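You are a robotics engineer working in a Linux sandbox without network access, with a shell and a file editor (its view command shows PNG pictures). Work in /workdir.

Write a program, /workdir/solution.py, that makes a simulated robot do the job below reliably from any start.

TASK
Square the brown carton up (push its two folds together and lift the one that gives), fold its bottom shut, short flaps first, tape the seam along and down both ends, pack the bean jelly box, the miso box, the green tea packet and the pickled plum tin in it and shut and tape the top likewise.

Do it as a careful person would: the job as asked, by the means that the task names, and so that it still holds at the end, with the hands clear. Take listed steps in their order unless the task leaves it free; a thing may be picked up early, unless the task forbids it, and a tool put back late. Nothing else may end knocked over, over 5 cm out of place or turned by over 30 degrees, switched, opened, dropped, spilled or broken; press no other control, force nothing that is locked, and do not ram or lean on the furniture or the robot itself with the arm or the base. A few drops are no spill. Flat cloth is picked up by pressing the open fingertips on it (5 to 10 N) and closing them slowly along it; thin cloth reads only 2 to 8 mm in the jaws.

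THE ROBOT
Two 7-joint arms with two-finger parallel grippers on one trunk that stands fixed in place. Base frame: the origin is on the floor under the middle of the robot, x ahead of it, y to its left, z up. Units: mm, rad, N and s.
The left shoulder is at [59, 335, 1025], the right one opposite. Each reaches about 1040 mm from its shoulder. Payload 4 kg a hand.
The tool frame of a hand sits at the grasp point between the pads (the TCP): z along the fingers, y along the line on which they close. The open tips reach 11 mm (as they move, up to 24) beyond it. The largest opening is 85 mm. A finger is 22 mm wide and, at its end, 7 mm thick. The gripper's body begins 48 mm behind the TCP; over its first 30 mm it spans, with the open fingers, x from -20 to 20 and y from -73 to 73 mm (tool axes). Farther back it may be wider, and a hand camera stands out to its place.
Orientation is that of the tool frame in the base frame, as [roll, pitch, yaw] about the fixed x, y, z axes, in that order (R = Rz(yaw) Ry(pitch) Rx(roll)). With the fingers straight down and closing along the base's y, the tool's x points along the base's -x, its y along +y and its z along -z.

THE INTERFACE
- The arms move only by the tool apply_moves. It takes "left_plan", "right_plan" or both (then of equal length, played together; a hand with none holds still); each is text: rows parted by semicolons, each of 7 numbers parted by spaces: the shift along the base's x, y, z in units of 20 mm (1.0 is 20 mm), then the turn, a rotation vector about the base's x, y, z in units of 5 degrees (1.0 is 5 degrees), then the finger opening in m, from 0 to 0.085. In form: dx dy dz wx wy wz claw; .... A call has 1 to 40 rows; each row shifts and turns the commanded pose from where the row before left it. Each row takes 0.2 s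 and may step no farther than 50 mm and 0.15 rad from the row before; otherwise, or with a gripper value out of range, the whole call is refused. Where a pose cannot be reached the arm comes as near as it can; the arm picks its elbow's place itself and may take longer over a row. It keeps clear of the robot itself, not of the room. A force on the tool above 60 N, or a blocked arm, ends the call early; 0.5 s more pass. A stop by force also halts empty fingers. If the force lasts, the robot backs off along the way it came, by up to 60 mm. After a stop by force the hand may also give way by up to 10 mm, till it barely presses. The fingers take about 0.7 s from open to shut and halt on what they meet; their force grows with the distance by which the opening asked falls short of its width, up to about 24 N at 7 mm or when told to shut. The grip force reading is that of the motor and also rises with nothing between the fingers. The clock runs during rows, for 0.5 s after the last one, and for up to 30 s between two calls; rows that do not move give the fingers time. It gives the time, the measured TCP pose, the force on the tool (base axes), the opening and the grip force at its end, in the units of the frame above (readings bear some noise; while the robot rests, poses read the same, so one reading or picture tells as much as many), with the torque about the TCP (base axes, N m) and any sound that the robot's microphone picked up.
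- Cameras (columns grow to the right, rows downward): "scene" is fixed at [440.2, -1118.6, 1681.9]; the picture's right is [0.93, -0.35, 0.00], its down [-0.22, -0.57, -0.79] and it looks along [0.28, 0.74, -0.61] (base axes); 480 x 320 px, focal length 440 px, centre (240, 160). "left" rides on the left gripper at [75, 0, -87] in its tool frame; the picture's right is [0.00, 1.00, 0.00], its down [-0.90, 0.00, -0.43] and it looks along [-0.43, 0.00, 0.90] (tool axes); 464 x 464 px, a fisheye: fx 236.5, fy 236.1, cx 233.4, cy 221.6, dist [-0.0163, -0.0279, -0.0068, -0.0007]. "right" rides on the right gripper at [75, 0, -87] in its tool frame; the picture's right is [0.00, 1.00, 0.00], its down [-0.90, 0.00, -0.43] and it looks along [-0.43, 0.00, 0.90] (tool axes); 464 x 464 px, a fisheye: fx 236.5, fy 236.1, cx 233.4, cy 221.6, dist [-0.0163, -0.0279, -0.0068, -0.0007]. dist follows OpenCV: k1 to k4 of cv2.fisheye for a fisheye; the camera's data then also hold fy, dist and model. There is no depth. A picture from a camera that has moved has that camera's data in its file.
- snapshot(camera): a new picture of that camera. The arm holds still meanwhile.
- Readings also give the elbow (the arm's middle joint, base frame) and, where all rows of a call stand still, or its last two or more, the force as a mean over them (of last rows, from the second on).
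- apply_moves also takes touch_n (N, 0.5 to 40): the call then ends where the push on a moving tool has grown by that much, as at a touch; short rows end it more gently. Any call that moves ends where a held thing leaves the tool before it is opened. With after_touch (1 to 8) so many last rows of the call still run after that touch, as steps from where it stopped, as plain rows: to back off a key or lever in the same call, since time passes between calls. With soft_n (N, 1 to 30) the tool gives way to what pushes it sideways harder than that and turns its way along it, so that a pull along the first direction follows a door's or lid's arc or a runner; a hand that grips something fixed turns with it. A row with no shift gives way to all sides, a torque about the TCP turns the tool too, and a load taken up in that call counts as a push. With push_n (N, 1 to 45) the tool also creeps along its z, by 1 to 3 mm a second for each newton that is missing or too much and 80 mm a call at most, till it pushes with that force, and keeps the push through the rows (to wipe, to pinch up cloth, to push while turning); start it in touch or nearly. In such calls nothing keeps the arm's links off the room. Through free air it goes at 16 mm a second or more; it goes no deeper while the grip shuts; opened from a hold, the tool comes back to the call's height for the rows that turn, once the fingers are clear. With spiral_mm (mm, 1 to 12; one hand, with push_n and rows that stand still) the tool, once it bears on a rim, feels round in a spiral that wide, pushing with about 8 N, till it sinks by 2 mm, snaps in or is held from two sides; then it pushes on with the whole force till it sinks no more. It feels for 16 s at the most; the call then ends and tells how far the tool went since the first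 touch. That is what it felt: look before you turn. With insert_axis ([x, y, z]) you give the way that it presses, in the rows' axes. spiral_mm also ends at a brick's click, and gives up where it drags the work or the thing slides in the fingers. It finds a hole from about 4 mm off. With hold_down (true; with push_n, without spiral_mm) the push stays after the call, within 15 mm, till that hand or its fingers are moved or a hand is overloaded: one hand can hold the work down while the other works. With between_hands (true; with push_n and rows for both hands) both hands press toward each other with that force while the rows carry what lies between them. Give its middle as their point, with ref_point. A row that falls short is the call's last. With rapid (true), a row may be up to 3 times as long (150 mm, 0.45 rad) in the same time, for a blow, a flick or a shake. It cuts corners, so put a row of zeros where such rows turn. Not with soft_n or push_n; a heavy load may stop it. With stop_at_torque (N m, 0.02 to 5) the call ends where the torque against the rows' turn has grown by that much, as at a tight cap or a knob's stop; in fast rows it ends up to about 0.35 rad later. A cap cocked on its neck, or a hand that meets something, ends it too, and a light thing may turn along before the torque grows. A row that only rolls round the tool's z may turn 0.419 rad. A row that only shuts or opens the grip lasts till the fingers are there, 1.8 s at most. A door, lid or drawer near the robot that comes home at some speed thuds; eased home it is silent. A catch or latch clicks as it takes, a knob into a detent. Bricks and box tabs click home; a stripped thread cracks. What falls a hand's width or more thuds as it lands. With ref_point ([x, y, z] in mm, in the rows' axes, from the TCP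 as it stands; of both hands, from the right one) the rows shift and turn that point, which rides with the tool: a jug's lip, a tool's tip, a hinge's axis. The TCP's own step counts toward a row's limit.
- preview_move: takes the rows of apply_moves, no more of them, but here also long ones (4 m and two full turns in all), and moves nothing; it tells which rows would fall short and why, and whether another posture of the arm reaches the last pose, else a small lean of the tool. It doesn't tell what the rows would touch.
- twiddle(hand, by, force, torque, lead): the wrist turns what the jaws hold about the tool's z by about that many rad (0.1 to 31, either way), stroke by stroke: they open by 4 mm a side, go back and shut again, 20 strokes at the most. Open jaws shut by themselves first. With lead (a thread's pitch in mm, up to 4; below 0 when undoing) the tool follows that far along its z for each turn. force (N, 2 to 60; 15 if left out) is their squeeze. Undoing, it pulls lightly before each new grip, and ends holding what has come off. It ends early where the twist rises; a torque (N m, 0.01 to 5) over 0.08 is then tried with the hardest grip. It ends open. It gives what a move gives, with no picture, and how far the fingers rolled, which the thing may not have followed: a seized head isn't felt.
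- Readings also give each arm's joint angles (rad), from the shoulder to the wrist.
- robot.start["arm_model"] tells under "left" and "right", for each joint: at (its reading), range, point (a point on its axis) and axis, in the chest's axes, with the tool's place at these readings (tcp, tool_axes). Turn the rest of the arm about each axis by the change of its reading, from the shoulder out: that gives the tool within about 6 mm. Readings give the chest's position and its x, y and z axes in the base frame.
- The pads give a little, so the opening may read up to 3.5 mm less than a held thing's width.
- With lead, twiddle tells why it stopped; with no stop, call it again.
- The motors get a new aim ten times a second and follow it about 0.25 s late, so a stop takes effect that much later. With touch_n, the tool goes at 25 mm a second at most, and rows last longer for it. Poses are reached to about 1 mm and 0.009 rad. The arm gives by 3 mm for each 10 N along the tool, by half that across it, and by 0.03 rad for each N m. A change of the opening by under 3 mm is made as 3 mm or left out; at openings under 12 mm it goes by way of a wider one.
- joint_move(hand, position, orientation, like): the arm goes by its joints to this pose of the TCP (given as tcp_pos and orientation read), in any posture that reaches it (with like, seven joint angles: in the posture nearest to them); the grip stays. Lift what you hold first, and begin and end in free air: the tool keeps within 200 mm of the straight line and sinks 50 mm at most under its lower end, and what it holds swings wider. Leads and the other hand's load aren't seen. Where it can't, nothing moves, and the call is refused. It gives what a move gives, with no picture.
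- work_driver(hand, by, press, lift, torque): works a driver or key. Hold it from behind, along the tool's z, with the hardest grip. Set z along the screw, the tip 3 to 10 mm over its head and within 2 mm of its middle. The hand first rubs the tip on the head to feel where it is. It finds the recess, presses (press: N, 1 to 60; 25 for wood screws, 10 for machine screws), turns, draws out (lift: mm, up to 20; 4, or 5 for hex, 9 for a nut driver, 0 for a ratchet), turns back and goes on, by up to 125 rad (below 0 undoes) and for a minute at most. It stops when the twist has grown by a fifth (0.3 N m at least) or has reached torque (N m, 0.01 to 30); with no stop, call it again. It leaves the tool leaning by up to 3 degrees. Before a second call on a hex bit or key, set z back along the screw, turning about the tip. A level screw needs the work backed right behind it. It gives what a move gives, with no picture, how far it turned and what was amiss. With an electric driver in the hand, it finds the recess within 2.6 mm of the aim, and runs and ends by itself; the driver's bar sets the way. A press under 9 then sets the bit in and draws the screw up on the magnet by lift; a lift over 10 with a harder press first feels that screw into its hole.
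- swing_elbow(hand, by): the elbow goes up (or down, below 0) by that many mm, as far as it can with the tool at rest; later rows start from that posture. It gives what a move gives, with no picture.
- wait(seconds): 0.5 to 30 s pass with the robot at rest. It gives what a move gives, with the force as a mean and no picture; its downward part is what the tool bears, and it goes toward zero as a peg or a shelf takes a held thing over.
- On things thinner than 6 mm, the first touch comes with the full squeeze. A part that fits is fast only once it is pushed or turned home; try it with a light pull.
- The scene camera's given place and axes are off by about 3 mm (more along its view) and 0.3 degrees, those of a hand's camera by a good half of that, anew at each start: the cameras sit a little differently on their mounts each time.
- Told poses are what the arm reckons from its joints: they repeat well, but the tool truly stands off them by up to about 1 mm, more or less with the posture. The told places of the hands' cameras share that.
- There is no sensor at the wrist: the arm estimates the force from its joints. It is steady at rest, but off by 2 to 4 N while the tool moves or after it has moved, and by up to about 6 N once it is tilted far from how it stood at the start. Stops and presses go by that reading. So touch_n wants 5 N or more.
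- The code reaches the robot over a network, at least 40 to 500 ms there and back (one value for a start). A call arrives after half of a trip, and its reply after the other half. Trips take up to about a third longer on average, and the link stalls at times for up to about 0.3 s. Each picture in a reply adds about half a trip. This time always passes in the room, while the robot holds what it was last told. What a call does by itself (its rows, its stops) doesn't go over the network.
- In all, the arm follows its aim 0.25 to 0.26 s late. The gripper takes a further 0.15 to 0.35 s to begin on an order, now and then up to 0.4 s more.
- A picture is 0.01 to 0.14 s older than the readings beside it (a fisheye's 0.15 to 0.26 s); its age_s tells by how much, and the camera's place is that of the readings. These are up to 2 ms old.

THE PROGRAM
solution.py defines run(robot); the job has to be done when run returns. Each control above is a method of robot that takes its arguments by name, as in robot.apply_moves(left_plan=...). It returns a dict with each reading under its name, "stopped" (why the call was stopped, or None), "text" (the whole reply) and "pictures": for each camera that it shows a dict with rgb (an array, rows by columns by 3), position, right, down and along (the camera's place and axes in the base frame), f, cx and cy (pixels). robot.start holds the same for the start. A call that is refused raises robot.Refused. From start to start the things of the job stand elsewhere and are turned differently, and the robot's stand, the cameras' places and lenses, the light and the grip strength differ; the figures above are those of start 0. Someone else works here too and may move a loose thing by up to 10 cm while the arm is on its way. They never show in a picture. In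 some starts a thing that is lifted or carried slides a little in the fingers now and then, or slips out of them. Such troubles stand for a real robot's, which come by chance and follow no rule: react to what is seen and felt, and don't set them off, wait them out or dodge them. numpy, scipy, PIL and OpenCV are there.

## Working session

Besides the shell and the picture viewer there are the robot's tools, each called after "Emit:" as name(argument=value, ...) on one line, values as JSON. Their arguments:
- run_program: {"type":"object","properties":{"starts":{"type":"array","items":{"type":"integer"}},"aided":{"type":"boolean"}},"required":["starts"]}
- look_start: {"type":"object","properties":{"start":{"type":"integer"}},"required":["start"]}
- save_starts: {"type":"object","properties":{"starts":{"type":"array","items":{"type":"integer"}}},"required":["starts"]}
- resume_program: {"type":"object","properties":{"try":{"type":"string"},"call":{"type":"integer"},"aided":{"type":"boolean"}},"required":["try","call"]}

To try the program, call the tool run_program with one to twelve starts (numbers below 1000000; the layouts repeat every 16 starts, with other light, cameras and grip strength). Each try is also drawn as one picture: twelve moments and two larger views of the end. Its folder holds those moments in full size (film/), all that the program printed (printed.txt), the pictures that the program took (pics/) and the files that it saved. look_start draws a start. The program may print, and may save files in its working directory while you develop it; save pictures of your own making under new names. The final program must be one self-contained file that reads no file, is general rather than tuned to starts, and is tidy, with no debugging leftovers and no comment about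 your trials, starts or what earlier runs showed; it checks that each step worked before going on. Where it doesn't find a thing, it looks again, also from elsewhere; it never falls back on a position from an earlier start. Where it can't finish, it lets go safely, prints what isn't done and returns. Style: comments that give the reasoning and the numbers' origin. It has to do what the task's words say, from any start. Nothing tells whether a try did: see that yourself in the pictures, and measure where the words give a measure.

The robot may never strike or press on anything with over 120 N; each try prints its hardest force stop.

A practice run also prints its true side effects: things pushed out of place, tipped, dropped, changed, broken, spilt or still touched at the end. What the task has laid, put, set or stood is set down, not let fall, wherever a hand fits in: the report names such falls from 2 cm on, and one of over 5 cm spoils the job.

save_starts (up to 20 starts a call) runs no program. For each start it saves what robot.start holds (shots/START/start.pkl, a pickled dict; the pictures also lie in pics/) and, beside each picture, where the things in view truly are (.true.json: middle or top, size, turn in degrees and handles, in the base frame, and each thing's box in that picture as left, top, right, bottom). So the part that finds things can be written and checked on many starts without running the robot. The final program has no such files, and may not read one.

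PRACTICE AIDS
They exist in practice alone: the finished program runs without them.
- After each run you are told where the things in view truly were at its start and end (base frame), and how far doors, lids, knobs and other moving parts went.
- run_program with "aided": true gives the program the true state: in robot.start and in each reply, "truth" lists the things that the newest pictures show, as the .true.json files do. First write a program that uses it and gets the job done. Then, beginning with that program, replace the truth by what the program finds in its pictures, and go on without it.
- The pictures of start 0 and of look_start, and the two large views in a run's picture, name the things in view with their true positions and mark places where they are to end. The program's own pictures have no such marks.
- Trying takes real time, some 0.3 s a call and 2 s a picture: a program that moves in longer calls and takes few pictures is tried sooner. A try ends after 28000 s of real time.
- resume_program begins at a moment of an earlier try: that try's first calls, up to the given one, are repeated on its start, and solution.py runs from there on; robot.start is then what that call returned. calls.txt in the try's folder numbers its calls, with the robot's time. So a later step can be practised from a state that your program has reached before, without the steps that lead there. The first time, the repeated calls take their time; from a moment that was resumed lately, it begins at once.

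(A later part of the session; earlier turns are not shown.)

```bash
cd /workdir; cat src/80_job.py
```

```text
# ---------------------------------------------------------------------------------------
# The job
# ---------------------------------------------------------------------------------------

DWELL = 8


class Job:
    def __init__(self, robot):
        self.bot = Bot(robot)
        self.room = self.carton = self.gun = self.gun_home = self.tray = self.spot = self.seam = None
        self.goods, self.packed = {}, {}

    def contents(self, carton=None):
        """What is packed; it is kept in the carton's own frame."""
        carton = carton or self.carton
        return [thing.turned(carton.axes, carton.centre + carton.axes @ thing.centre) for thing in self.packed.values()]

    def around(self, carton=None, without=()):
        """Everything that can be bumped into. Things that are to stay untouched count 4 mm larger."""
        things = {"gun": self.gun, "tray": self.tray, **self.goods}
        return np.vstack([self.room.table, self.room.rest, (carton or self.carton).solids()]
                         + [thing.solids() for thing in self.contents(carton)]
                         + [thing.solids(4) for name, thing in things.items() if name not in without])

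    def prepare(self, what, plans, moved, without=()):
        """Plans a step and goes to its start; there it looks again, as things may have been moved meanwhile."""
        for _ in range(4):
            plan = best_plan(self.bot, what, plans())
            self.bot.begin(plan, self.around(without=without))
            if not moved():
                return plan
        raise Trouble("things kept moving before I could %s" % what)

    def stand_back(self, hand, without=()):
        """Takes a hand out of the other one's way, to where it sees the carton."""
        solids = self.around(without=without)
        look = (plan_look, self.bot, hand, self.carton.centre, solids, self.bot.told[hand].gap)
        self.bot.begin(best_plan(self.bot, "stand back", [look]), solids)

    def choose_spot(self):
        """Where the standing carton is worked on, and which way its seam runs.

        It has to stand on the table, clear of tray and gun, within both arms' reach; and the right
        wrist's straight way of 510 mm while taping has to stay in the ring that the wrist can reach.
        """
        room, arms = self.room, self.bot.arms
        depth, left, seam = (a.ravel() for a in np.meshgrid(np.arange(100, 260, 10), np.arange(-1300, -200, 10), np.arange(-60, 21, 3)))
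        centre = room.corner + room.deep * col(depth) + room.leftward * col(left)
        far, across = heading(seam), heading(seam + 90)
        outline = centre[:, None] + np.stack([far * a * LONG / 2 + across * b * WIDE / 2
                                              for a in (-1, 0, 1) for b in (-1, 0, 1)], 1)
        wrist = [centre + far * a - across * 268 + Z * z - arms["right"].shoulder
                 for a, z in ((170, 480), (-200, 480), (-390, 290))]
        handle = centre[:, None] - far[:, None] * col([280, 330, 380]) + Z * 250
        span = {h: norm(level(centre - arms[h].shoulder)) for h in HANDS}
        scores = np.array([(room.depth(outline).min(1) + 35) / 20, (distance(outline, self.tray.solids()).min(1) - 15) / 35,
                           (distance(outline + Z * 30, self.gun.solids()).min(1) - 30) / 50, (distance(handle, room.rest).min(1) - 20) / 30,
                           (REACH[1] - norm(wrist[0])) / 40, (np.minimum(norm(wrist[1]), norm(wrist[2])) - REACH[0]) / 42])
        merit = np.minimum(scores.min(0), 1) - np.maximum(span["left"], span["right"] - 80) / 300 - np.abs(seam + 30) / 300
        self.spot, self.seam = centre[merit.argmax()], float(seam[merit.argmax()])

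    def handier(self):
        """Where a push on its far edge can take the flat carton so that its folds are nearer to the arms and have room."""
        carton, room = self.carton, self.room
        length, yaw, slip = (a.ravel() for a in np.meshgrid(np.arange(40, 170, 10), np.arange(-36, 37, 3), np.arange(-15, 16, 5)))
        start = bearing(carton.axes[:, 2])
        way = -heading(start + yaw / 2 + slip) * col(length)

        def at(t, along, far):
            return carton.centre + way * t + heading(start + yaw * t + 90) * along + heading(start + yaw * t) * far

        half = (LONG + WIDE) / 2
        sides = lambda t: np.stack([at(t, a, f) for a in (-half, half) for f in np.linspace(-1, 1, 9) * (HIGH / 2 + FLAP)], 1)
        gaps = [distance(sides(t), np.vstack([self.tray.solids(), self.gun.solids()])).min(1) for t in (0.3, 0.6, 1)]
        folds = {h: at(1, half * SIDE[h], 0) for h in HANDS}
        # An arm that leans by 30 degrees reaches 860 mm over the table; a turn takes 3 mm of way for each degree.
        scores = ([(930 - norm(level(folds[h] - self.bot.arms[h].shoulder))) / 70 for h in HANDS]
                  + [(room.depth(folds[h]) - 45) / 20 for h in HANDS]
                  + [gaps[0] / 10, gaps[1] / 15, gaps[2] / 50, np.where(3 * np.abs(yaw) > length, -9, 9)])
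        best = (np.minimum(1, np.min(scores, 0)) - length / 800 - np.abs(yaw) / 300 - np.abs(slip) / 150).argmax()
        return carton.turned(turn(Z, yaw[best]), carton.centre + way[best])

    def bring_within_reach(self):
        """Where both hands can't get at the flat carton's folds, it is slid toward the table's edge."""
        bot = self.bot
        for _ in range(3):
            try:
                return best_plan(bot, "square the carton", self.squarings(self.carton), 0.4)
            except Trouble:
                hand = self.nearest(self.carton.centre)[0]
            self.stand_back(OTHER[hand])
            plan = self.prepare("slide the carton", lambda: [(plan_slide, hand, self.carton, self.handier(), self.around)], self.see_carton)
            bot.play(plan, "down")
            bot.play(plan, "push", step=6, angle=0.03)
            bot.play(plan, "leave")
            self.carton = self.handier()
            self.see_carton()

    def squarings(self, carton):
        # Leaning over at 135 degrees, the left wall must pass above the tray and what is on it.
        fold = carton.wall(0)[0] + carton.axes[:, 0] * LONG / 2
        free = distance(fold + carton.axes[:, 2] * col(np.linspace(-127, 127, 9)), self.tray.solids()).min()
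        return ((plan_squaring, carton, slide, self.around) for slide in np.clip(np.array([75, 120, 45]) - free, 0, 110))

    def check_squeeze(self, leftward, least):
        """Whether something between the hands holds them apart, by least mm more than they were told."""
        bot = self.bot
        return sum(SIDE[h] * (bot.place(h) - bot.told[h].place) @ leftward for h in HANDS) > least

    def check_there(self, hands, slack):
        """Whether nothing keeps these hands more than slack mm from where they were told to be."""
        return all(norm(self.bot.place(h) - self.bot.told[h].place) < slack for h in hands)

    def square(self):
        bot = self.bot
        for higher in (0, 1.5, -1.5):
            plan = self.prepare("square the carton", lambda: self.squarings(self.carton), self.see_carton)
            bot.play(plan, "down")
            bot.play(plan, "low", step=4)
            # Heights count to a millimetre here, so the arms' own small misses are made up for.
            shift = {h: Z * (bot.told[h].place[2] - bot.place(h)[2]) for h in HANDS}
            shift["right"] = shift["right"] + Z * higher
            bot.play(plan, "squeeze", shift=shift, step=3)
            bot.play(plan, "crack", shift=shift, step=3)
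            if self.check_squeeze(self.carton.axes[:, 0], 6):
                break
            bot.go({h: way[::-1] for h, way in plan.poses("start", "down", "low", "squeeze", "crack").items()}, step=8)
        else:
            raise Trouble("the carton's fold did not give")
        bot.play(plan, "raise", step=7, angle=0.06)
        bot.play(plan, "let go", step=25)
        bot.play(plan, "beyond", step=8)
        bot.call("wait", seconds=15)    # card creeps: the creases take their set only after some seconds
        bot.play(plan, "back", step=8)
        bot.play(plan, "leave")
        self.carton = plan.result
        self.see_carton()
        if abs(self.carton.skew - 90) > 14:
            raise Trouble("the carton did not stay square")

    def quarter_turn(self, index, end=None):
        """Turns the carton about one of its axes (by index), so that its end (+1 or -1), if given, comes up."""
        def plans():
            carton = self.carton
            axis = carton.axes[:, index] * np.sign(carton.axes[:, index] @ heading(self.room.yaw / 2 + 90))
            senses = [s for s in (1, -1) if end is None or (turn(axis, 90 * s) @ carton.axes[:, 2])[2] * end > 0]
            drivers = self.nearest(carton.centre)
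            wanted = wrap(self.seam + 90 * index - bearing(axis), 180)
            for yaw, spot in ((np.clip(wanted, -25, 25), self.spot), (0, carton.centre)):
                for driver, sense in itertools.product(drivers, senses):
                    yield (plan_quarter_turn, carton, axis, sense, driver, yaw, spot, self.around)

        plan = self.prepare("turn the carton", plans, self.see_carton)
        self.bot.play(plan, "near")
        self.bot.play(plan, "take", step=5)
        self.bot.play(plan, "turn", step=12, angle=0.07)
        self.bot.play(plan, "set", step=5)
        self.bot.play(plan, "leave")
        self.carton = plan.result
        self.see_carton()

    def nearest(self, point):
        """The hands, the one with the shorter way to a point first."""
        return sorted(HANDS, key=lambda h: norm(self.bot.arms[h].shoulder - point))

    def put_in_place(self):
        """Draws the standing carton to the spot, its seam the right way, and sets it square."""
        def plans(both):
            carton = self.carton
            for yaw in sorted((self.seam, self.seam + 180), key=lambda a: abs(wrap(a - bearing(carton.axes[:, 0])))):
                goal = carton.turned(turn(Z, yaw - bearing(carton.axes[:, 0])), level(self.spot, carton.centre[2]))
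                for wall in sorted(range(4), key=lambda i: norm(carton.wall(i)[0] - bot.arms[hand].shoulder) + 100 * (i % 2)):
                    walls = {hand: wall, OTHER[hand]: (wall + 2) % 4} if both else {hand: wall}
                    yield plan_drag, walls, carton, goal.but(skew=90) if both else goal, self.around

        bot = self.bot
        for _ in range(4):
            self.carton = self.carton.facing(self.seam)
            off, askew = norm(level(self.carton.centre - self.spot)), abs(bearing(self.carton.axes[:, 0]) - self.seam)
            if off < 12 and askew < 3 and abs(self.carton.skew - 90) < 2:
                return
            both = off < 40 and askew < 12 and abs(self.carton.skew - 90) >= 2
            hand = self.nearest(self.spot)[1 if both else 0]
            if not both:
                self.stand_back(OTHER[hand])
            plan = self.prepare("move the carton", lambda: plans(both), self.see_carton)
            bot.play(plan, "near", step=12)
            bot.grip(**dict.fromkeys(plan.ways, 0))
            bot.play(plan, "drag", "set", gap=0, step=12, angle=0.07)
            bot.grip(**dict.fromkeys(plan.ways, 26))
            bot.play(plan, "leave")
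            self.carton = plan.result
            self.see_carton()
        raise Trouble("the carton would not go to its place")

    def deepest(self, wall):
        """How far a short flap can be folded in before its tip meets what is packed."""
        inward = self.carton.axes[:, 0] * (2 - wall)
        tops = [corners(thing.solids())[..., 2].max() for thing in self.contents() if (thing.centre - self.carton.centre) @ inward > 0]
        room = self.carton.flap(wall)[0][2] - max(tops, default=0) - 3
        return 90 + np.degrees(np.arcsin(min(room / FLAP, 0.45)))

    def shut(self):
        """Folds the upper flaps, short ones first, and leaves the left hand holding them."""
        bot = self.bot
        holder, helper = self.nearest(self.carton.centre)
        self.stand_back(helper)
        walls = sorted((1, 3), key=self.deepest)
        for wall in walls:
            plan = self.prepare("fold a short flap", lambda: [(plan_crease, holder, self.carton, wall, self.deepest(wall) - less, self.around)
                                                             for less in (0, 8)], self.see_carton)
            bot.play(plan, "near")
            bot.play(plan, "fold", step=6, angle=0.06)
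            if not self.check_there([holder], 9):
                raise Trouble("a short flap jammed")
            bot.call("wait", seconds=DWELL)
            bot.play(plan, "leave", step=12)
            self.carton = plan.result
        plan = self.prepare("hold the short flaps down", lambda: [(plan_span, holder, self.carton, wall, self.around) for wall in walls],
                            self.see_carton)
        bot.play(plan, "near")
        bot.play(plan, "catch", "span", step=5, angle=0.05)
        self.carton = plan.result
        first = self.prepare("fold a long flap", lambda: [(plan_long_flap, helper, self.carton, self.around, bot.told[holder])],
                             self.see_carton)
        bot.play(first, "near", only=helper, step=10)
        bot.play(first, "fold", "press", only=helper, step=6, angle=0.06)
        bot.play(first, "withdraw", only=holder)
        if helper == "left":
            bot.play(first, "turn", only=helper, step=6)
        self.carton = first.result
        later = bot.arms["left"].balls(first.joints["left"][-1], 62) if helper == "left" else bot.balls("right")
        second = self.prepare("fold a long flap", lambda: [(plan_long_flap, holder, self.carton, self.around, None, later)], self.see_carton)
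        bot.play(second, "near", step=10)
        bot.play(second, "fold", "press", "turn", step=6, angle=0.06)
        folds = {helper: first, holder: second}
        bot.play(folds["left"], "spread", "hold", only="left", step=5)
        bot.play(folds["right"], "leave", only="right")
        self.holding = folds["left"].poses("spread")["left"][-1]
        self.carton = self.carton.folded([0, 1, 2, 3], 90)

    def slide_gun(self, goal):
        bot = self.bot
        plan = self.prepare("slide the tape gun", lambda: [(plan_gun_slide, self.gun, goal, self.around(without=["gun"]))], self.see_gun)
        bot.play(plan, "near")
        bot.play(plan, "on", step=8)
        bot.grip(right=0)
        bot.play(plan, "slide", gap=0, step=8, angle=0.04)
        bot.grip(right=50)
        bot.play(plan, "leave")
        self.gun = goal

    def take_gun(self):
        bot, grip = self.bot, gun_grip()
        pose = at_gun(self.gun, grip, 0).back(WRIST)
        way = bot.arms["right"].shoulder - pose.place
        if norm(way) > REACH[1] - 20:
            self.gun_home = self.gun_home or self.gun
            self.slide_gun(self.gun.turned(np.eye(3), self.gun.centre + unit(level(way)) * (norm(way) - REACH[1] + 35)))
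        plan = self.prepare("take the tape gun", lambda: [(plan_gun, self.gun, grip, self.around())], self.see_gun)
        bot.play(plan, "near")
        bot.play(plan, "on", step=8)
        bot.grip(right=0)
        self.hold_gun(grip)
        bot.carrying.add("right")
        bot.play(plan, "up", gap=0, step=10)
        self.see_grip()

    def hold_gun(self, grip):
        """Notes how the right hand holds the gun (the tool's place and axes in the gun's frame), or that it doesn't."""
        self.grip = grip
        self.bot.arms["right"].load = (np.zeros((0, 5)) if grip is None
                                       else np.hstack([(GUN_BALLS[:, :3] - grip[0]) @ grip[1], GUN_BALLS[:, 3:]]))

    def tape(self):
        bot, solids = self.bot, self.around(without=["gun"])
        plan = self.prepare("tape the seam", lambda: [(plan_tape, self.carton, self.grip, self.holding, solids)],
                            self.see_grip, ["gun"])
        bot.play(plan, "stick", "on", step=6, angle=0.05)
        bot.play(plan, "make way", step=12)
        bot.play(plan, "brace", step=6)
        bot.play(plan, "along", "off", step=7, angle=0.05)
        bot.play(plan, "cut", step=4, angle=0.05)
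        bot.play(plan, "leave", step=10)
        bot.play(plan, "let go")

    def put_gun_back(self):
        bot = self.bot
        self.see_grip()
        self.stand_back("left", ["gun"])
        grip, solids = self.grip, self.around(without=["gun"])
        self.hold_gun(None)
        plan = best_plan(bot, "put the tape gun back", [(plan_gun, self.gun, grip, solids, 0)])
        self.hold_gun(grip)
        bot.begin(plan, solids)
        lying = plan.poses("on")["right"][0]
        bot.go({"right": [lying + Z * 15]})
        bot.go({"right": [lying + Z * -2]}, step=3)
        bot.carrying.clear()
        self.hold_gun(None)
        bot.grip(right=50)
        bot.go({"right": [p.opened(50) for p in plan.poses("start", "near")["right"][::-1]]})

    def slide_gun_home(self):
        if self.gun_home:
            self.slide_gun(self.gun_home)

    def pack(self, name, half):
        bot = self.bot
        hands = self.nearest(self.goods[name].centre)

        def plans():
            carton = self.carton
            below = [t.centre[2] + GOODS[n][2] / 2 for n, t in self.packed.items() if t.centre[0] * half > 0]
            foot = carton.centre + carton.axes[:, 0] * half * 46 + Z * max(below, default=SUNK - HIGH / 2)
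            yield (plan_pack, hands[0], name, self.goods[name], carton, foot, self.around(without=["tray"]), self.around(without=[name]))

        hand = hands[0]
        self.stand_back(OTHER[hand])
        plan = self.prepare("pack the " + name, plans, lambda: self.see_goods(name) | self.see_carton())
        bot.play(plan, "near", step=12)
        bot.grip(**{hand: 0})
        bot.carrying.add(hand)
        bot.play(plan, "lift", "carry", gap=0, step=18)
        bot.play(plan, "in", gap=0, step=10)
        bot.play(plan, "down", gap=0, step=3)
        bot.carrying.clear()
        bot.grip(**{hand: GOODS[name][1] + 9})
        bot.play(plan, "leave", step=15)
        del self.goods[name]
        self.packed[name] = plan.result.turned(self.carton.axes.T, (plan.result.centre - self.carton.centre) @ self.carton.axes)

    def steps(self):
        seal = lambda end: [("shut the " + end, self.shut), ("take the tape gun", self.take_gun),
                            ("tape the " + end, self.tape), ("put the tape gun back", self.put_gun_back)]
        return ([("find the things", self.survey), ("choose where to work", self.choose_spot),
                 ("bring the carton within reach", self.bring_within_reach), ("square the carton", self.square),
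                 ("stand the carton bottom up", lambda: self.quarter_turn(0, -1)), ("put it in place", self.put_in_place)]
                + seal("bottom")
                + [("turn the carton on its end", lambda: self.quarter_turn(1)),
                   ("turn the carton upright", lambda: self.quarter_turn(1, -1)), ("put it in place", self.put_in_place)]
                + [("pack the " + name, lambda name=name, half=half: self.pack(name, half)) for name, half in PACKING]
                + [("put it in place", self.put_in_place)] + seal("top") + [("slide the tape gun home", self.slide_gun_home)])
```

```bash
cd /workdir; cat dev/overlay.py dev/build.py dev/mock.py dev/shots.py dev/logs.sh
```

```text
# ================= DEV OVERLAY =================
import pickle, time, json, base64, traceback
np.set_printoptions(precision=1, suppress=True, linewidth=220)
_log=open('log.txt','w') if not globals().get('MOCK') else None
def log(*a):
    s=' '.join(str(x) for x in a)
    if _log: _log.write(s+'\n'); _log.flush()
    else: LOG.append(s)
A=lambda *a:np.array(a,float)
_call=Bot.call
def call(self,control,**kw):
    q0=np.round(self.joints(kw['hand']),2).tolist() if 'hand' in kw else 0
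    try: _call(self,control,**kw)
    except Exception as e: self.n+=1; log('   REFUSED',control,str(e)[:60],kw.get('hand'),q0,np.round(kw.get('like',0),2).tolist()); raise
    self.n=getattr(self,'n',0)+1
    for t_ in self.last.get('truth',[]) if control=='snapshot' else []: self.T[t_['name']]=t_
    known=('clock','left_','right_','chest','left joints','right joints','stops so far')
    ex=' | '.join(l.split('; the commanded')[0] for l in self.last['text'].split('\n') if l and not l.startswith(known))
    if control=='joint_move':
        e=np.abs(self.joints(kw['hand'])-kw['like']).max()
        if e>.35 or self.last['stopped']: log('   jm',kw['hand'],'off by %.2f'%e,q0,np.round(kw['like'],2).tolist(),np.round(self.joints(kw['hand']),2).tolist(),ex[:150])
    elif control=='apply_moves': self.ex=getattr(self,'ex','')+ex
Bot.call=call
_go=Bot.go
def go(self,ways,*a,**kw):
    self.ex=''
    try: return _go(self,ways,*a,**kw)
    finally:
        if VERBOSE and (getattr(self,'tag','') not in('','near','leave') or self.ex or max(norm(self.place(h)-ways[h][-1].place) for h in ways)>3): log('  %3d %5.0f %-9s'%(self.n,self.last['clock'],getattr(self,'tag','')[:9]),' '.join('%s e%s F%s g%.0f%s'%(h[0].upper(),np.round(self.place(h)-ways[h][-1].place).astype(int),np.round(self.force(h)).astype(int),self.gap(h),self.qd.get(h,'')) for h in ways),self.ex[:130])
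        self.tag=''; self.qd={}
Bot.go=go; Bot.qd={}
_play=Bot.play
def play(self,plan,*st,**kw):
    st=[s_ for s_ in st if s_ in plan.stages]
    if len(st)>1 and set(st[:-1])&set(FILM):
        for s_ in st: r=play(self,plan,s_,**kw)
        return r
    self.tag='+'.join(st); r=_play(self,plan,*st,**kw)
    k=max(i for i,s in enumerate(plan.stages) if s in st)
    for h in [kw['only']] if kw.get('only') else plan.ways:
        d=np.abs(self.joints(h)-plan.joints[h][k]).max()
        if d>.25: log('      joints of',h,'off plan by %.2f'%d,np.round(self.joints(h),2).tolist(),np.round(plan.joints[h][k],2).tolist())
    if set(st)&set(FILM): self.job.film(st)
    return r
Bot.play=play
def explain(p,bot):
    out=[]; name=lambda k:next(s for s in p.stages[k:] if s)+str(k)
    if not p.best:
        for h,way in p.ways.items():
            arm=bot.arms[h]; sc=np.minimum(1,np.min([arm.stretch(q.place+q.press,q.tool) for q in way],0)); t=[h,'reach',int((sc>.05).sum())]
            for k in range(len(way)):
                al=np.flatnonzero(sc>.05)
                if not len(al): break
                c,r,w=p.placed(arm,h,k,al); v=(distance(c,p.solids[k])-r)/w; sc[al]=np.minimum(sc[al],v.min(1)); n=int((sc>.05).sum())
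                if n<.6*len(al):
                    i=v.min(1).argmax(); j=v[i].argmin(); t+=[name(k),n,'b%s s%d'%(arm.hand(way[k].gap)[j,:3].astype(int),np.argmin([distance(c[i,j][None],x[None])[0] for x in p.solids[k]]))]
            out.append(' '.join(map(str,t)))
        return ' ; '.join(out)
    B={}
    for h,way in p.ways.items():
        arm=bot.arms[h]; i=p.best[h]; B[h]=[]
        for k,q in enumerate(way):
            c,sz=arm.body(p.joints[h][k][None],q.gap); c=c[0]; B[h].append((c,sz)); v=(distance(c,p.solids[k])-sz[:,0])/sz[:,1]; j=v.argmin()
            bn=lambda j:'link%d'%j if j<len(LINKS) else str(arm.hand(q.gap)[j-len(LINKS),:3].astype(int))
            out+=[(v[j],'%s %s %s s%d'%(h[0],name(k),bn(j),np.argmin([distance(c[j][None],x[None])[0] for x in p.solids[k]]))),(arm.stretch((q.place+q.press)[i],q.tool[i]),h[0]+' reach '+name(k)),(arm.ease(p.joints[h][k][None])[0],h[0]+' ease '+name(k)+str(np.round(p.joints[h][k],1)))]
            still=([bot.balls(OTHER[h])]+[b for f,b in p.other.items() if f<=k])[-1]
            if len(p.ways)==1 and still is not None:
                v=(distance_to_balls(c,still)-8-sz[:,0])/sz[:,1]; out.append((v.min(),'%s still %s %s'%(h[0],name(k),bn(v.argmin()))))
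    if len(B)==2:
        for k,((c,s_),(d,t)) in enumerate(zip(B['left'],B['right'])):
            v=(cdist(c,d)-s_[:,:1]-t[:,0]-8)/np.maximum(s_[:,1:],t[:,1]); i,j=np.unravel_index(v.argmin(),v.shape); out.append((v.min(),'apart %s %s-%s'%(name(k),'link%d'%i if i<8 else bot.arms['left'].hand(p.ways['left'][k].gap)[i-8,:3].astype(int),'link%d'%j if j<8 else bot.arms['right'].hand(p.ways['right'][k].gap)[j-8,:3].astype(int))))
    seen=set(); r=[]
    for v,t in sorted(out):
        key=t[:5] if t.split()[1] in('reach','ease','still') or t.startswith('apart') else t[0]
        if key not in seen and len(r)<3 and v<1: seen.add(key); r.append('%.2f %s'%(v,t))
    return ' ; '.join(r)
_choose=Plan.choose
def choose(self,bot):
    _choose(self,bot); t='%.2f'%self.score if self.best else 'reach'
    if self.parent or self.count>1000: bot.tried[-1]+='>'+t; bot.plans[-1]=max(self,bot.plans[-1],key=lambda p:p.merit)
    else: bot.tried.append(t); bot.plans.append(self)
    return self
Plan.choose=choose
_best=best_plan
def best_plan(bot,what,plans,*a):
    bot.tried=[]; bot.plans=[]; t=time.time()
    try: p=_best(bot,what,plans,*a)
    except Trouble:
        log(' PLAN FAIL',what,bot.tried)
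        for q in bot.plans[:6]: log('      why:',explain(q,bot))
        raise
    d=lambda h:(lambda z:'%s az%d ln%d'%(h[0],bearing(-z),np.degrees(np.arccos(-z[2]))))(p.ways[h][len(p.stages)//2].tool[p.best[h]][:,2])
    if what!='stand back' or p.score<.7: log(' plan',what,'=%.2f'%p.score,' '.join(bot.tried),'%.0fs'%(time.time()-t),[d(h) for h in p.ways])
    if p.score<.7: log('      why:',explain(p,bot))
    bot.plan=p; return p
def snap(self,cam):
    b=self.bot; b.call('snapshot',camera=cam); b.cur={t['name']:t for t in b.last.get('truth',[])}
    self.shots.append(dict(n=b.n,cam=cam,step=self.stepname,pic={k:v for k,v in b.last['pictures'][cam].items() if k!='rgb'},jpg=cv2.imencode('.png',b.last['pictures'][cam]['rgb'])[1],truth=b.cur,
        q={h:b.joints(h) for h in HANDS},gap={h:b.gap(h) for h in HANDS},carton=self.carton and dict(self.carton.__dict__),grip=getattr(self,'grip',None)))
    pickle.dump(self.shots[-1],open('shot%03d.pkl'%b.n,'wb')); return b.cur
def flaps_text(T):
    return ' '.join('%s=%g'%(''.join(w[:2] for w in n.split()[2:]),t['now']) for n,t in T.items() if 'now' in t and (n.endswith('left wall') or 'flap' in n and abs(t['now'])>.9))
def film(self,st):
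    T=snap(self,'scene'); c=truth_carton(T); o=''
    if c is not None:
        c=renamed(c,self.carton); d=(c.centre-self.carton.centre)@self.carton.axes; o='off %s %s'%(np.round(d).astype(int),np.round(np.degrees(rotvec(self.carton.axes.T@c.axes))).astype(int))
    log('      ##',flaps_text(T),o)
    if c is not None and self.stepname[:4] in('shut','tape') and norm(d)>28: raise Trouble('DEV: carton went astray')
Job.film=film
def truth_carton(T,old=None):
    from scipy.optimize import least_squares
    P={n[13:]:t for n,t in T.items() if n.startswith('brown carton ') and 'pivot' in t}; names=('front','left','back','right')
    if len(P)<3 or not any('wall' in n for n in P) or not any('flap' in n for n in P): return None
    w=next(n for n in P if 'wall' in n); skew=P[w]['now']; skew=180-skew if w=='back wall' else skew
    flaps=np.array([[P.get('%s %s flap'%(n,m),{}).get('now',np.nan) for n in names] for m in('bottom','top')],float)
    def res(x):
        c=Carton(x[:3],Rotation.from_rotvec(x[3:]).as_matrix(),skew); r=[]
        for n,t in P.items():
            i=names.index(n.split()[0]); mid,out,_,_=c.wall(i)
            if 'wall' in n: r+=[mid+out*CARD/2-t['centre'],(-c.axes[:,2]-t['axis'])*100]
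            else:
                e=int('top' in n); r+=[c.flap(i,e)[0]+out*CARD/2-t['pivot'],(np.cross(out,c.axes[:,2])*(2*e-1)-t['axis'])*100]
        return np.concatenate(r)
    up=-unit(A(*P[w]['axis'])); o=np.cross(up,[.3,.5,.81])
    f=min((least_squares(res,np.r_[P[w]['centre'],rotvec(frame(up,turn(up,a)@o))],max_nfev=15) for a in(0,120,240)),key=lambda f:f.cost)
    if np.abs(f.fun).max()>4: log('   truth fit residual',np.abs(f.fun).max())
    return Carton(f.x[:3],Rotation.from_rotvec(f.x[3:]).as_matrix(),skew,flaps)
def renamed(c,old):
    """the same carton in the naming nearest to old"""
    best=None
    for sa,su in itertools.product((1,-1),repeat=2):
        al,up=c.axes[:,0]*sa,c.axes[:,2]*su; ax=np.column_stack([al,np.cross(up,al),up]); f=c.flaps[::su]
        f=f[:,[0 if sa*su>0 else 2,1 if sa>0 else 3,2 if sa*su>0 else 0,3 if sa>0 else 1]]
        o=Carton(c.centre,ax,c.skew if su>0 else 180-c.skew,f); s=np.trace(ax.T@old.axes)
        if best is None or s>best[0]: best=s,o
    o=best[1]; o.flaps=np.where(np.isnan(o.flaps),old.flaps,o.flaps); return o
def change(a,b): return norm(a.centre-b.centre),np.degrees(norm(rotvec(a.axes@b.axes.T)))
def true_thing(name,t):
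    c=A(*t['centre'])
    if 'gun' in name: return Thing(GUN_BLOCKS,c,turn(Z,t['yaw'])@turn(Y,t['tilt']))
    if 'tray' in name: return Thing(block(TRAY),c,turn(Z,t['yaw']))
    return goods(name,c,t['yaw'])
def t_carton(self):
    T={}
    for cam in('left','right','scene'):
        T.update(snap(self,cam)); c=truth_carton(T,self.carton)
        if c is not None and cam!='left': break
    if c is None: log('   carton not seen'); return False
    if self.carton is None: self.carton=c; c.flaps=np.nan_to_num(c.flaps); return True
    c=renamed(c,self.carton); d=change(c,self.carton)
    if d[0]>2.5 or d[1]>1 or abs(c.skew-self.carton.skew)>1 or self.stepname[:4]=='shut': log('   carton off by',c.centre-self.carton.centre,'%.1f deg'%d[1],flaps_text(T))
    self.carton=c; return d[0]>3 or d[1]>1.5
def t_gun(self):
    t=snap(self,'right').get('red tape gun')
    if not t: return False
    g=true_thing('gun',t); d=change(g,self.gun); self.gun=g; return d[0]>3 or d[1]>2
def t_goods(self,name):
    T={**snap(self,'left'),**snap(self,'right')}
    if name not in T: return False
    g=true_thing(name,T[name]); d=change(g,self.goods[name]); self.goods[name]=g; return d[0]>3 or d[1]>3
def t_grip(self):
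    b=self.bot; t=snap(self,'right')['red tape gun']; g=self.grip
    # the gun can only pivot about the closing line and slide: solve from its centre and tilt
    c=(A(*t['centre'])-b.place('right'))@b.tool('right'); c0=-g[0]@g[1]
    log('   grip: gun centre in tool',c,'expected',c0,'yaw/tilt',t['yaw'],t['tilt'],'gap',b.gap('right'))
    a=np.degrees(np.arctan2(c[0],c[2])-np.arctan2(c0[0],c0[2]))
    if abs(a)>3: self.hold_gun((g[0],g[1]@turn(Y,-a))); log('   pivoted by %.1f'%a); return True
    return False
def t_survey(self):
    b=self.bot; st=b.robot.start; r=self.room=find_room([View(p,None) for p in st['pictures'].values()]); log('room',r.corner,r.yaw)
    solids=np.vstack([r.table+np.r_[0,0,70,np.zeros(12)],r.rest])
    for h,left in(('left',-330),('right',-950)):
        tg=r.corner+r.deep*170+r.leftward*left; home=bearing(b.arms[h].shoulder-tg)
        b.begin(best_plan(b,'look',((plan_look,b,h,tg,solids,85,(300,420),(home-50,home+50),(0,n)) for n in(20,45,65))),solids); snap(self,h)
    snap(self,'scene'); T=b.T
    self.gun=true_thing('gun',T['red tape gun']); self.tray=true_thing('tray',T['green tray']); self.goods={n:true_thing(n,T[n]) for n in GOODS}
    self.carton=truth_carton(T,None); self.carton.flaps=np.nan_to_num(self.carton.flaps)
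    json.dump(dict(T=T,room=[r.corner.tolist(),r.yaw]),open('layout.json','w'))
if TRUTH: Job.see_carton,Job.see_gun,Job.see_goods,Job.see_grip,Job.survey=t_carton,t_gun,t_goods,t_grip,t_survey
def state(job):
    def plain(o):
        if isinstance(o,(Carton,Thing,Room,Pose)): return ('@',type(o).__name__,plain(o.__dict__))
        if isinstance(o,dict): return {k:plain(v) for k,v in o.items()}
        return o
    return plain({**{k:v for k,v in job.__dict__.items() if k not in('bot','shots')},'_told':job.bot.told,'_carry':job.bot.carrying,'_n':job.bot.n})
def restore(job,s):
    def back(o):
        if isinstance(o,tuple) and len(o)==3 and isinstance(o[0],str) and o[0]=='@':
            x=object.__new__(globals()[o[1]]); x.__dict__.update(back(o[2])); return x
        if isinstance(o,dict): return {k:back(v) for k,v in o.items()}
        return o
    s=back(s); b=job.bot; b.told,b.carrying,b.n=s.pop('_told'),s.pop('_carry'),s.pop('_n'); job.__dict__.update(s); job.hold_gun(s.get('grip'))
def run(robot):
    first=0
    if RESUME:
        first,s,start=pickle.loads(base64.b64decode(RESUME)); robot.start.update(start)
    job=Job(robot); b=job.bot; b.n=0; b.job=job; job.shots=[]; b.T={t['name']:t for t in robot.start.get('truth',[])}
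    if RESUME: restore(job,s)
    keep={k:robot.start[k] for k in('arm_model','chest position','chest axes')}
    for k,(name,step) in list(enumerate(job.steps()))[first:LAST+1]:
        if not globals().get('MOCK'): pickle.dump((k,state(job),keep),open('state%02d.pkl'%k,'wb'))
        log('== %d %s  call %d  t=%.0f'%(k,name,b.n,b.last['clock'])); job.stepname=name
        try: step()
        except Exception as e:
            log('FAILED',k,name,repr(e)[:200],'' if isinstance(e,Trouble) else traceback.format_exc()[-700:]); return job
        if k==1: log('   spot',job.spot,job.seam)
    if not globals().get('MOCK'): pickle.dump((k+1,state(job),keep),open('state%02d.pkl'%(k+1),'wb'))
    log('== END call %d t=%.0f'%(b.n,b.last['clock']),b.heard); return job

_route=find_route
def find_route(arm,start,goal,*a):
    r=_route(arm,start,goal,*a)
    if r is None: log('   no route',np.round(start,2).tolist(),np.round(goal,2).tolist())
    return r
import sys,glob,base64,argparse,pickle,py_compile
def source(): return ''.join(open(f).read() for f in sorted(glob.glob('/workdir/src/*.py')))
def dev(last=99,truth=True,resume='',film=(),verbose=True,mock=False,extra=''):
    return source()+'\nLAST=%d; TRUTH=%r; RESUME=%r; FILM=%r; VERBOSE=%r; MOCK=%r; LOG=[]\n'%(last,truth,resume,tuple(film),verbose,mock)+open('/workdir/dev/overlay.py').read()+extra
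if __name__=='__main__':
    a=argparse.ArgumentParser(); a.add_argument('--final',action='store_true'); a.add_argument('--last',type=int,default=99); a.add_argument('--see',action='store_true'); a.add_argument('--resume',nargs=2); a.add_argument('--film',default=''); a.add_argument('--extra'); a=a.parse_args()
    r=''
    if a.resume:
        rr=a.resume[0].split('_'); d=glob.glob('/workdir/runs/%03d_*%s'%(int(rr[0]),'start'+rr[1] if rr[1:] else ''))[0]; raw=open(d+'/state%02d.pkl'%int(a.resume[1]),'rb').read(); r=base64.b64encode(raw).decode(); print(d.split('/')[-1],'call',pickle.loads(raw)[1]['_n'])
    open('/workdir/solution.py','w').write(source() if a.final else dev(a.last,not a.see,r,a.film.split(','),extra=open(a.extra).read() if a.extra else ''))
    py_compile.compile('/workdir/solution.py',doraise=True)
import sys,json,pickle,glob,re,time,os; sys.path.insert(0,'/workdir/dev'); os.environ['OMP_NUM_THREADS']=os.environ['OPENBLAS_NUM_THREADS']='1'
import numpy as np, build
from scipy.spatial.transform import Rotation as Rot
def make(i,last=99,noise=0,seed=0):
    G={}; exec(compile(build.dev(last,verbose=False,mock=True),'sol','exec'),G); st=pickle.load(open(f'/workdir/shots/{i}/start.pkl','rb')); rng=np.random.default_rng(seed)
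    class R:
        class Refused(Exception): pass
        def __init__(s):
            s.start=st; s.arm={h:G['Arm'](st,h) for h in G['HANDS']}; s.q={h:np.array(st[h+'_joint angles']) for h in s.arm}; s.g={h:85 for h in s.arm}; s.t=0
            s.cmd={h:(np.array(st[h+'_tcp_pos']),Rot.from_euler('xyz',st[h+'_orientation']).as_matrix()) for h in s.arm}
        def out(s):
            o=dict(text='',stopped=None,clock=s.t)
            for h in s.arm: o.update({h+'_tcp_pos':s.cmd[h][0],h+'_orientation':Rot.from_matrix(s.cmd[h][1]).as_euler('xyz'),h+'_finger_gap':s.g[h],h+'_force':[0,0,0],h+'_joint angles':s.q[h],h+'_finger_force':0})
            return o
        def apply_moves(s,**k):
            for h in s.arm:
                if h+'_plan' in k:
                    rows=np.array([[float(x) for x in r.split()] for r in k[h+'_plan'].split(';')])
                    for r in rows:
                        s.cmd[h]=(s.cmd[h][0]+r[:3]*20,Rot.from_rotvec(np.radians(r[3:6]*5)).as_matrix()@s.cmd[h][1]); s.g[h]=r[6]*1000
                        s.q[h]=s.arm[h].track(s.q[h][None],*s.cmd[h],2)[0][0]
            s.t+=len(rows)*.2+.8; return s.out()
        def wait(s,seconds): s.t+=seconds; return s.out()
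        def joint_move(s,hand,position,orientation,like):
            s.q[hand]=np.array(like); s.cmd[hand]=(np.array(position),Rot.from_euler('xyz',orientation).as_matrix()); s.t+=3.3; return s.out()
    J=G['Job']; L=json.load(open(f'/workdir/dev/layouts/{i}.json')); T=L['T']
    def survey(s):
        s.room=G['Room'](np.array(L['room'][0]),L['room'][1]); tt=G['true_thing']
        s.gun=tt('gun',T['red tape gun']); s.tray=tt('tray',T['green tray']); s.goods={n:tt(n,T[n]) for n in G['GOODS']}
        s.carton=G['truth_carton'](T,None); s.carton.flaps=np.nan_to_num(s.carton.flaps)
    J.survey=survey
    if os.environ.get('STAND'):
        def stand(s): s.carton=G['Carton'](s.spot,G['turn'](G['Z'],s.seam),90).resting()
        J.bring_within_reach=stand; J.square=lambda s:None; qt=J.quarter_turn; J.quarter_turn=lambda s,i,e=None:qt(s,i,e) if i else None
    for n in dir(J):
        if n.startswith('see_'): setattr(J,n,lambda s,*a,**k:False)
        if n.startswith('check_'): setattr(J,n,lambda s,*a,**k:True)
    return G,R()
def one(a):
    i,last=a; G,r=make(i,last); t=time.time(); G['run'](r); open(f'/workdir/tmp/mock{i}.txt','w').write('\n'.join(G['LOG'])+'\n'); L=G['LOG']
    sc=[];k=None
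    for l in L:
        if l.startswith('=='): k=l.split()[1]
        if l.startswith(' plan'):
            v=float(re.search(r'=(\d\.\d\d)',l).group(1))
            if v<.65: sc.append('%s:%s=%.2f'%(k,l.split()[1],v))
    f=max([n for n,l in enumerate(L) if 'PLAN FAIL' in l],default=None); sc+=['SLID']*sum('plan slide' in l for l in L)
    return '%2d %s %s | %s (%.0fs)'%(i,next((l.strip() for l in L if 'spot' in l),''),' '.join(sc),L[-1][:700],time.time()-t)+(''.join('\n     '+l[:250] for l in L[f:-1]) if f and 'no way' in L[-1] or "get at" in L[-1] else '')
if __name__=='__main__':
    from multiprocessing import Pool
    ids=[int(x) for x in sys.argv[1].split(',')] if sys.argv[1]!='all' else range(16); last=int(sys.argv[2]) if len(sys.argv)>2 else 99
    for s in Pool(2).imap(one,[(i,last) for i in ids]): print(s,flush=True)
import sys,glob,pickle,cv2,numpy as np
# dev/shots.py RUN n1,n2,.. [scale] [crop] [cols]
rr=sys.argv[1].split('_'); d=glob.glob('/workdir/runs/%03d_*%s'%(int(rr[0]),'start'+rr[1] if rr[1:] else ''))[0]; sc=float(sys.argv[3]) if len(sys.argv)>3 else 1; k=tuple(map(int,sys.argv[4].split(','))) if len(sys.argv)>4 and sys.argv[4]!='-' else None; cols=int(sys.argv[5]) if len(sys.argv)>5 else 3
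ims=[]
for n in sys.argv[2].split(','):
    s=pickle.load(open(d+'/shot%03d.pkl'%int(n),'rb')); im=cv2.imdecode(s['jpg'],1)[...,::-1]
    if k and s['cam']=='scene': im=im[k[1]:k[3],k[0]:k[2]]
    z=sc if s['cam']=='scene' or not k else 1
    im=cv2.resize(im,None,fx=z,fy=z,interpolation=cv2.INTER_CUBIC).copy(); cv2.putText(im,n+s['cam'],(3,14),0,.5,(0,255,255)); ims.append(im)
h=max(i.shape[0] for i in ims); w=max(i.shape[1] for i in ims); ims=[np.pad(i,((0,h-i.shape[0]),(0,w-i.shape[1]),(0,0))) for i in ims]; cols=min(cols,len(ims))
while len(ims)%cols: ims.append(ims[0]*0)
cv2.imwrite('/workdir/tmp/m.png',np.vstack([np.hstack(ims[k:k+cols]) for k in range(0,len(ims),cols)]))
#!/bin/bash
# logs of the last run (all starts), from step $1 on
n=$(ls /workdir/runs | tail -1 | cut -c1-3); n=${3:-$n}
for d in /workdir/runs/${n}_*; do echo "#### $d"; awk -v k=${1:-0} '/^== [0-9]/{on=($2>=k)} /^FAILED/{on=1} on' $d/log.txt | cut -c1-${2:-200}; done
```

```bash
cd /workdir; ls runs | tail -14; for s in 4 1; do echo "#### $s"; awk -v a=7 -v b=10 '/^== [0-9]/{on=($2>=a&&$2<=b)} on' runs/048_start$s/log.txt | cut -c1-220; done; awk -v a=19 -v b=22 '/^== [0-9]/{on=($2>=a&&$2<=b)} on' runs/048_start4/log.txt | cut -c1-220; cat runs/048_start4/printed.txt | tail -5; ls runs/048_start4 | grep -v shot | grep -v state
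```

```text
046_start11
047_start12
048_start0
048_start1
048_start10
048_start11
048_start12
048_start13
048_start2
048_start3
048_start4
048_start5
048_start8
048_start9
#### 4
== 7 take the tape gun  call 132  t=318
 plan take the tape gun =1.00 1.00 0s ['r az172 ln30']
  138   330 on        R e[0 1 0] F[-1  0  0] g51 
  140   335 up        R e[-1  0  0] F[-1  0 -5] g22 
   grip: gun centre in tool [ 40.3 -17.8  31. ] expected [ 41.6 -18.   24. ] yaw/tilt -8.0 11 gap 22.1
   pivoted by -7.6
== 8 tape the bottom  call 141  t=335
 plan tape the seam =1.00 1.00 4s ['r az-147 ln61', 'l az104 ln56']
   grip: gun centre in tool [ 40.  -17.1  31.9] expected [ 38.  -18.   29.3] yaw/tilt 125.0 93 gap 22.1
  149   365 stick+on  R e[ 0 -2  5] F[-1 -1  6] g22 L e[ 1 -1 13] F[ 0  2 18] g63 heard: rip, rip, rip, ripheard: rip, rip
  150   367 make way  R e[ 0 -1  5] F[-1 -1  7] g22 L e[1 1 0] F[-1 -2  0] g0 
  151   369 brace     R e[ 0 -1  5] F[-1  0  6] g22 L e[ 0  0 13] F[-4  3 20] g0 
  153   384 along+off R e[-1  1 -2] F[-6  2 -2] g22 L e[ 1  0 13] F[-3  1 20] g0 heard: rip, rip, rip, rip, rip, rip
      joints of right off plan by 2.49 [0.62, 0.5, -0.75, 2.22, -1.03, -1.08, -1.48] [2.15, 1.15, 1.74, 2.26, -2.2, 0.63, -0.93]
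  154   387 cut       R e[ 0  1 -1] F[-2 -1 -4] g22 L e[ 1  0 13] F[-4  2 21] g0 
      joints of right off plan by 2.40 [0.73, 0.63, -0.71, 2.24, -0.98, -1.24, -1.58] [2.14, 1.26, 1.69, 2.29, -2.32, 0.67, -0.94]
      ## babofl=90.3 lebofl=90 frbofl=90.3 lewa=88.5 ribofl=90 batofl=-1.1 off [ 1 -2  0] [0 0 0]
  156   392 leave     R e[ 0  2 -2] F[-2 -1 -2] g22 L e[ 1  0 13] F[-4  1 20] g0 
      joints of right off plan by 2.63 [0.26, 0.17, -0.86, 1.98, -1.69, -0.44, -0.99] [2.24, 0.54, 1.77, 2.02, -1.39, 0.47, -1.54]
  157   395 let go    R e[ 1  2 -2] F[-1 -1 -3] g22 L e[ 0  1 -1] F[ 0 -2  0] g0 
      joints of right off plan by 2.63 [0.26, 0.17, -0.86, 1.98, -1.69, -0.44, -0.99] [2.24, 0.54, 1.77, 2.02, -1.39, 0.47, -1.54]
== 9 put the tape gun back  call 157  t=395
   grip: gun centre in tool [ 41.4 -16.   29.3] expected [ 38.  -18.   29.3] yaw/tilt -32.0 90 gap 22.4
 plan put the tape gun back =1.00 1.00 1s ['r az172 ln37']
== 10 turn the carton on its end  call 167  t=420
 plan turn the carton =1.00 1.00 1s ['r az-99 ln49', 'l az93 ln46']
  176   438 take      R e[-2 -4  0] F[-8 -7  3] g60 L e[4 7 0] F[5 8 0] g0 
  177   445 turn      R e[-1 -3 -1] F[-7 -8  2] g60 L e[4 7 0] F[5 7 0] g0 
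  178   448 set       R e[0 0 1] F[-3 -2  1] g60 L e[1 1 1] F[-2 -2 -1] g0 
   carton off by [ 1.   1.4 -1.7] 1.7 deg frbofl=90.2 lewa=88.5 lebofl=89.9 babofl=90.2 ribofl=89.9 ritofl=1.2
#### 1
== 7 take the tape gun  call 130  t=316
 plan take the tape gun =1.00 1.00 1s ['r az-169 ln30']
  137   332 on        R e[0 0 1] F[0 0 1] g50 
  139   337 up        R e[-1  0  0] F[ 0 -2 -5] g22 
   grip: gun centre in tool [ 41.5 -17.5  29.6] expected [ 41.6 -18.   24. ] yaw/tilt 11.0 8 gap 22.1
   pivoted by -5.5
== 8 tape the bottom  call 140  t=337
 plan tape the seam =1.00 1.00 2s ['r az-154 ln63', 'l az100 ln49']
   grip: gun centre in tool [ 40.6 -17.8  31.2] expected [ 39.1 -18.   27.9] yaw/tilt 106.0 95 gap 22.1
  147   365 stick+on  R e[-1  0  7] F[ 2 -3  9] g22 L e[ 0 -1 13] F[ 0  1 22] g63 heard: rip, rip, rip, ripheard: rip, rip
  148   367 make way  R e[0 0 7] F[ 2 -2 10] g22 L e[0 1 0] F[0 1 2] g0 
  149   369 brace     R e[-1  0  7] F[ 3 -2  8] g22 L e[ 1  0 14] F[-5  4 21] g0 
  151   381 along+off R e[-3  2  0] F[-1  1 -1] g22 L e[ 2 -1 13] F[-2  1 21] g0 heard: rip, rip, rip, rip, rip, ripheard: rip
      joints of right off plan by 1.02 [1.72, 1.86, 2.54, 2.31, -2.0, 1.61, -1.62] [2.14, 1.17, 1.76, 2.31, -2.22, 0.59, -0.96]
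  152   385 cut       R e[-1  1  0] F[ 2 -2 -2] g22 L e[ 2 -1 13] F[-2  1 21] g0 
      joints of right off plan by 0.99 [1.71, 2.05, 2.6, 2.33, -2.03, 1.63, -1.77] [2.13, 1.28, 1.7, 2.34, -2.33, 0.64, -0.97]
      ## babofl=90.3 lebofl=90 frbofl=90.3 ribofl=90 lewa=87.6 frtofl=1.6 off [ 2 -1  0] [0 0 0]
  154   389 leave     R e[-1  2  0] F[ 0 -1 -4] g22 L e[ 2 -1 13] F[-2  1 21] g0 heard: snap
      joints of right off plan by 1.36 [1.71, 1.38, 2.5, 2.09, -1.8, 1.68, -1.67] [2.32, 0.48, 1.82, 2.1, -1.38, 0.32, -1.56]
  155   391 let go    R e[-1  2 -1] F[-1 -1 -4] g22 L e[0 0 0] F[0 0 2] g0 
      joints of right off plan by 1.36 [1.71, 1.38, 2.5, 2.09, -1.8, 1.68, -1.67] [2.32, 0.48, 1.82, 2.1, -1.38, 0.32, -1.56]
== 9 put the tape gun back  call 155  t=391
   grip: gun centre in tool [ 41.5 -17.   30.7] expected [ 39.1 -18.   27.9] yaw/tilt -31.0 94 gap 22.1
 plan put the tape gun back =1.00 1.00 0s ['r az-169 ln35']
== 10 turn the carton on its end  call 165  t=417
 plan turn the carton =1.00 1.00 1s ['r az-103 ln56', 'l az94 ln37']
   carton off by [ 250.  -237.9   -0. ] 40.4 deg lewa=87.6 lebofl=89.9 letofl=-1 babofl=90.2 frbofl=90.2
 PLAN FAIL turn the carton ['-0.43>-0.39>-0.39>-0.37', 'reach', '-3.71>-3.07', 'reach', 'reach', 'reach', 'reach', 'reach']
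      why: -0.37 l turn18 [ 7  3 19] s16 ; 0.29 l reach take4 ; 0.47 r reach start0
      why: right reach 0 ; left reach 41 turn6 0 b[ 7 -3  8] s16
      why: -0.86 l turn6 [ -7 -33   3] s16 ; -0.82 l ease leave29[ 0.1  1.4 -0.5 -0.1 -0.2  2.1 -1.5] ; -0.62 l reach leave29
      why: left reach 0 ; right reach 38 take4 18 b[-7  3 19] s10
      why: right reach 0 ; left reach 41
      why: right reach 0 ; left reach 40
FAILED 10 turn the carton on its end Trouble('no way to turn the carton') 
== 19 take the tape gun  call 312  t=780
 plan take the tape gun =1.00 1.00 0s ['r az172 ln30']
 plan take the tape gun =1.00 1.00 1s ['r az172 ln30']
  320   794 on        R e[0 1 0] F[-1  0  0] g50 
  322   800 up        R e[-1  1  1] F[ 0  1 -4] g22 
   grip: gun centre in tool [ 40.  -17.5  32.6] expected [ 41.6 -18.   24. ] yaw/tilt -8.0 11 gap 22.1
   pivoted by -9.2
== 20 tape the top  call 323  t=800
 plan tape the seam =0.99 0.99 3s ['r az-144 ln58', 'l az97 ln39']
   grip: gun centre in tool [ 39.9 -17.2  32.8] expected [ 37.2 -18.   30.3] yaw/tilt 138.0 92 gap 22.1
  330   828 stick+on  R e[1 0 7] F[-2 -1  8] g22 L e[ 1  0 13] F[-2  3 24] g64 heard: rip, rip, rip, ripheard: rip, rip
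  331   830 make way  R e[ 1 -1  8] F[-3  0  8] g22 L e[0 1 0] F[-1  0  1] g0 
  332   832 brace     R e[1 0 8] F[-2  0  8] g22 L e[ 0  0 13] F[-7  4 24] g0 
  334   848 along+off R e[-3  2 -1] F[-6  2 -2] g22 L e[ 1  0 13] F[-6  4 25] g0 heard: rip, rip, rip, rip, rip, ripheard: rip, snap, rip
      joints of right off plan by 2.42 [0.7, 0.85, -0.87, 2.26, -0.94, -1.51, -1.54] [2.21, 1.34, 1.54, 2.31, -2.53, 0.57, -0.82]
  335   851 cut       R e[ 0  0 -1] F[-3 -1 -3] g22 L e[ 1  0 13] F[-6  4 24] g0 
      joints of right off plan by 2.29 [0.79, 0.98, -0.81, 2.25, -0.91, -1.62, -1.61] [2.21, 1.45, 1.48, 2.3, -2.62, 0.58, -0.86]
      ## batofl=90.3 ritofl=90 frtofl=90.3 letofl=90 lebofl=89.7 lewa=88.4 off [ 1 -1  0] [0 0 0]
  337   856 leave     R e[ 1 -1 -1] F[-3  0 -2] g22 L e[ 1  0 13] F[-6  4 24] g0 heard: snap
      joints of right off plan by 2.79 [0.21, 0.52, -1.27, 2.12, -1.27, -0.96, -1.31] [2.2, 0.57, 1.52, 2.18, -2.01, 0.3, -0.97]
  338   858 let go    R e[ 1 -1 -1] F[-3 -1 -2] g22 L e[0 0 0] F[-1 -1 -2] g0 
      joints of right off plan by 2.79 [0.22, 0.52, -1.27, 2.12, -1.27, -0.96, -1.31] [2.2, 0.57, 1.52, 2.18, -2.01, 0.3, -0.97]
== 21 put the tape gun back  call 338  t=858
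   grip: gun centre in tool [ 41.6 -16.   30.5] expected [ 37.2 -18.   30.3] yaw/tilt -32.0 90 gap 22.4
 plan put the tape gun back =1.00 1.00 1s ['r az172 ln39']
== 22 slide the tape gun home  call 349  t=884
== END call 349 t=884 heard: rip, rip, rip, ripheard: rip, ripheard: rip, rip, rip, rip, rip, ripheard: snapheard: rip, rip, rip, ripheard: rip, ripheard: rip, rip, rip, rip, rip, ripheard: rip, snap, ripheard: snap
calls.txt
film
film.png
layout.json
log.txt
pics
printed.txt
solution.py
```

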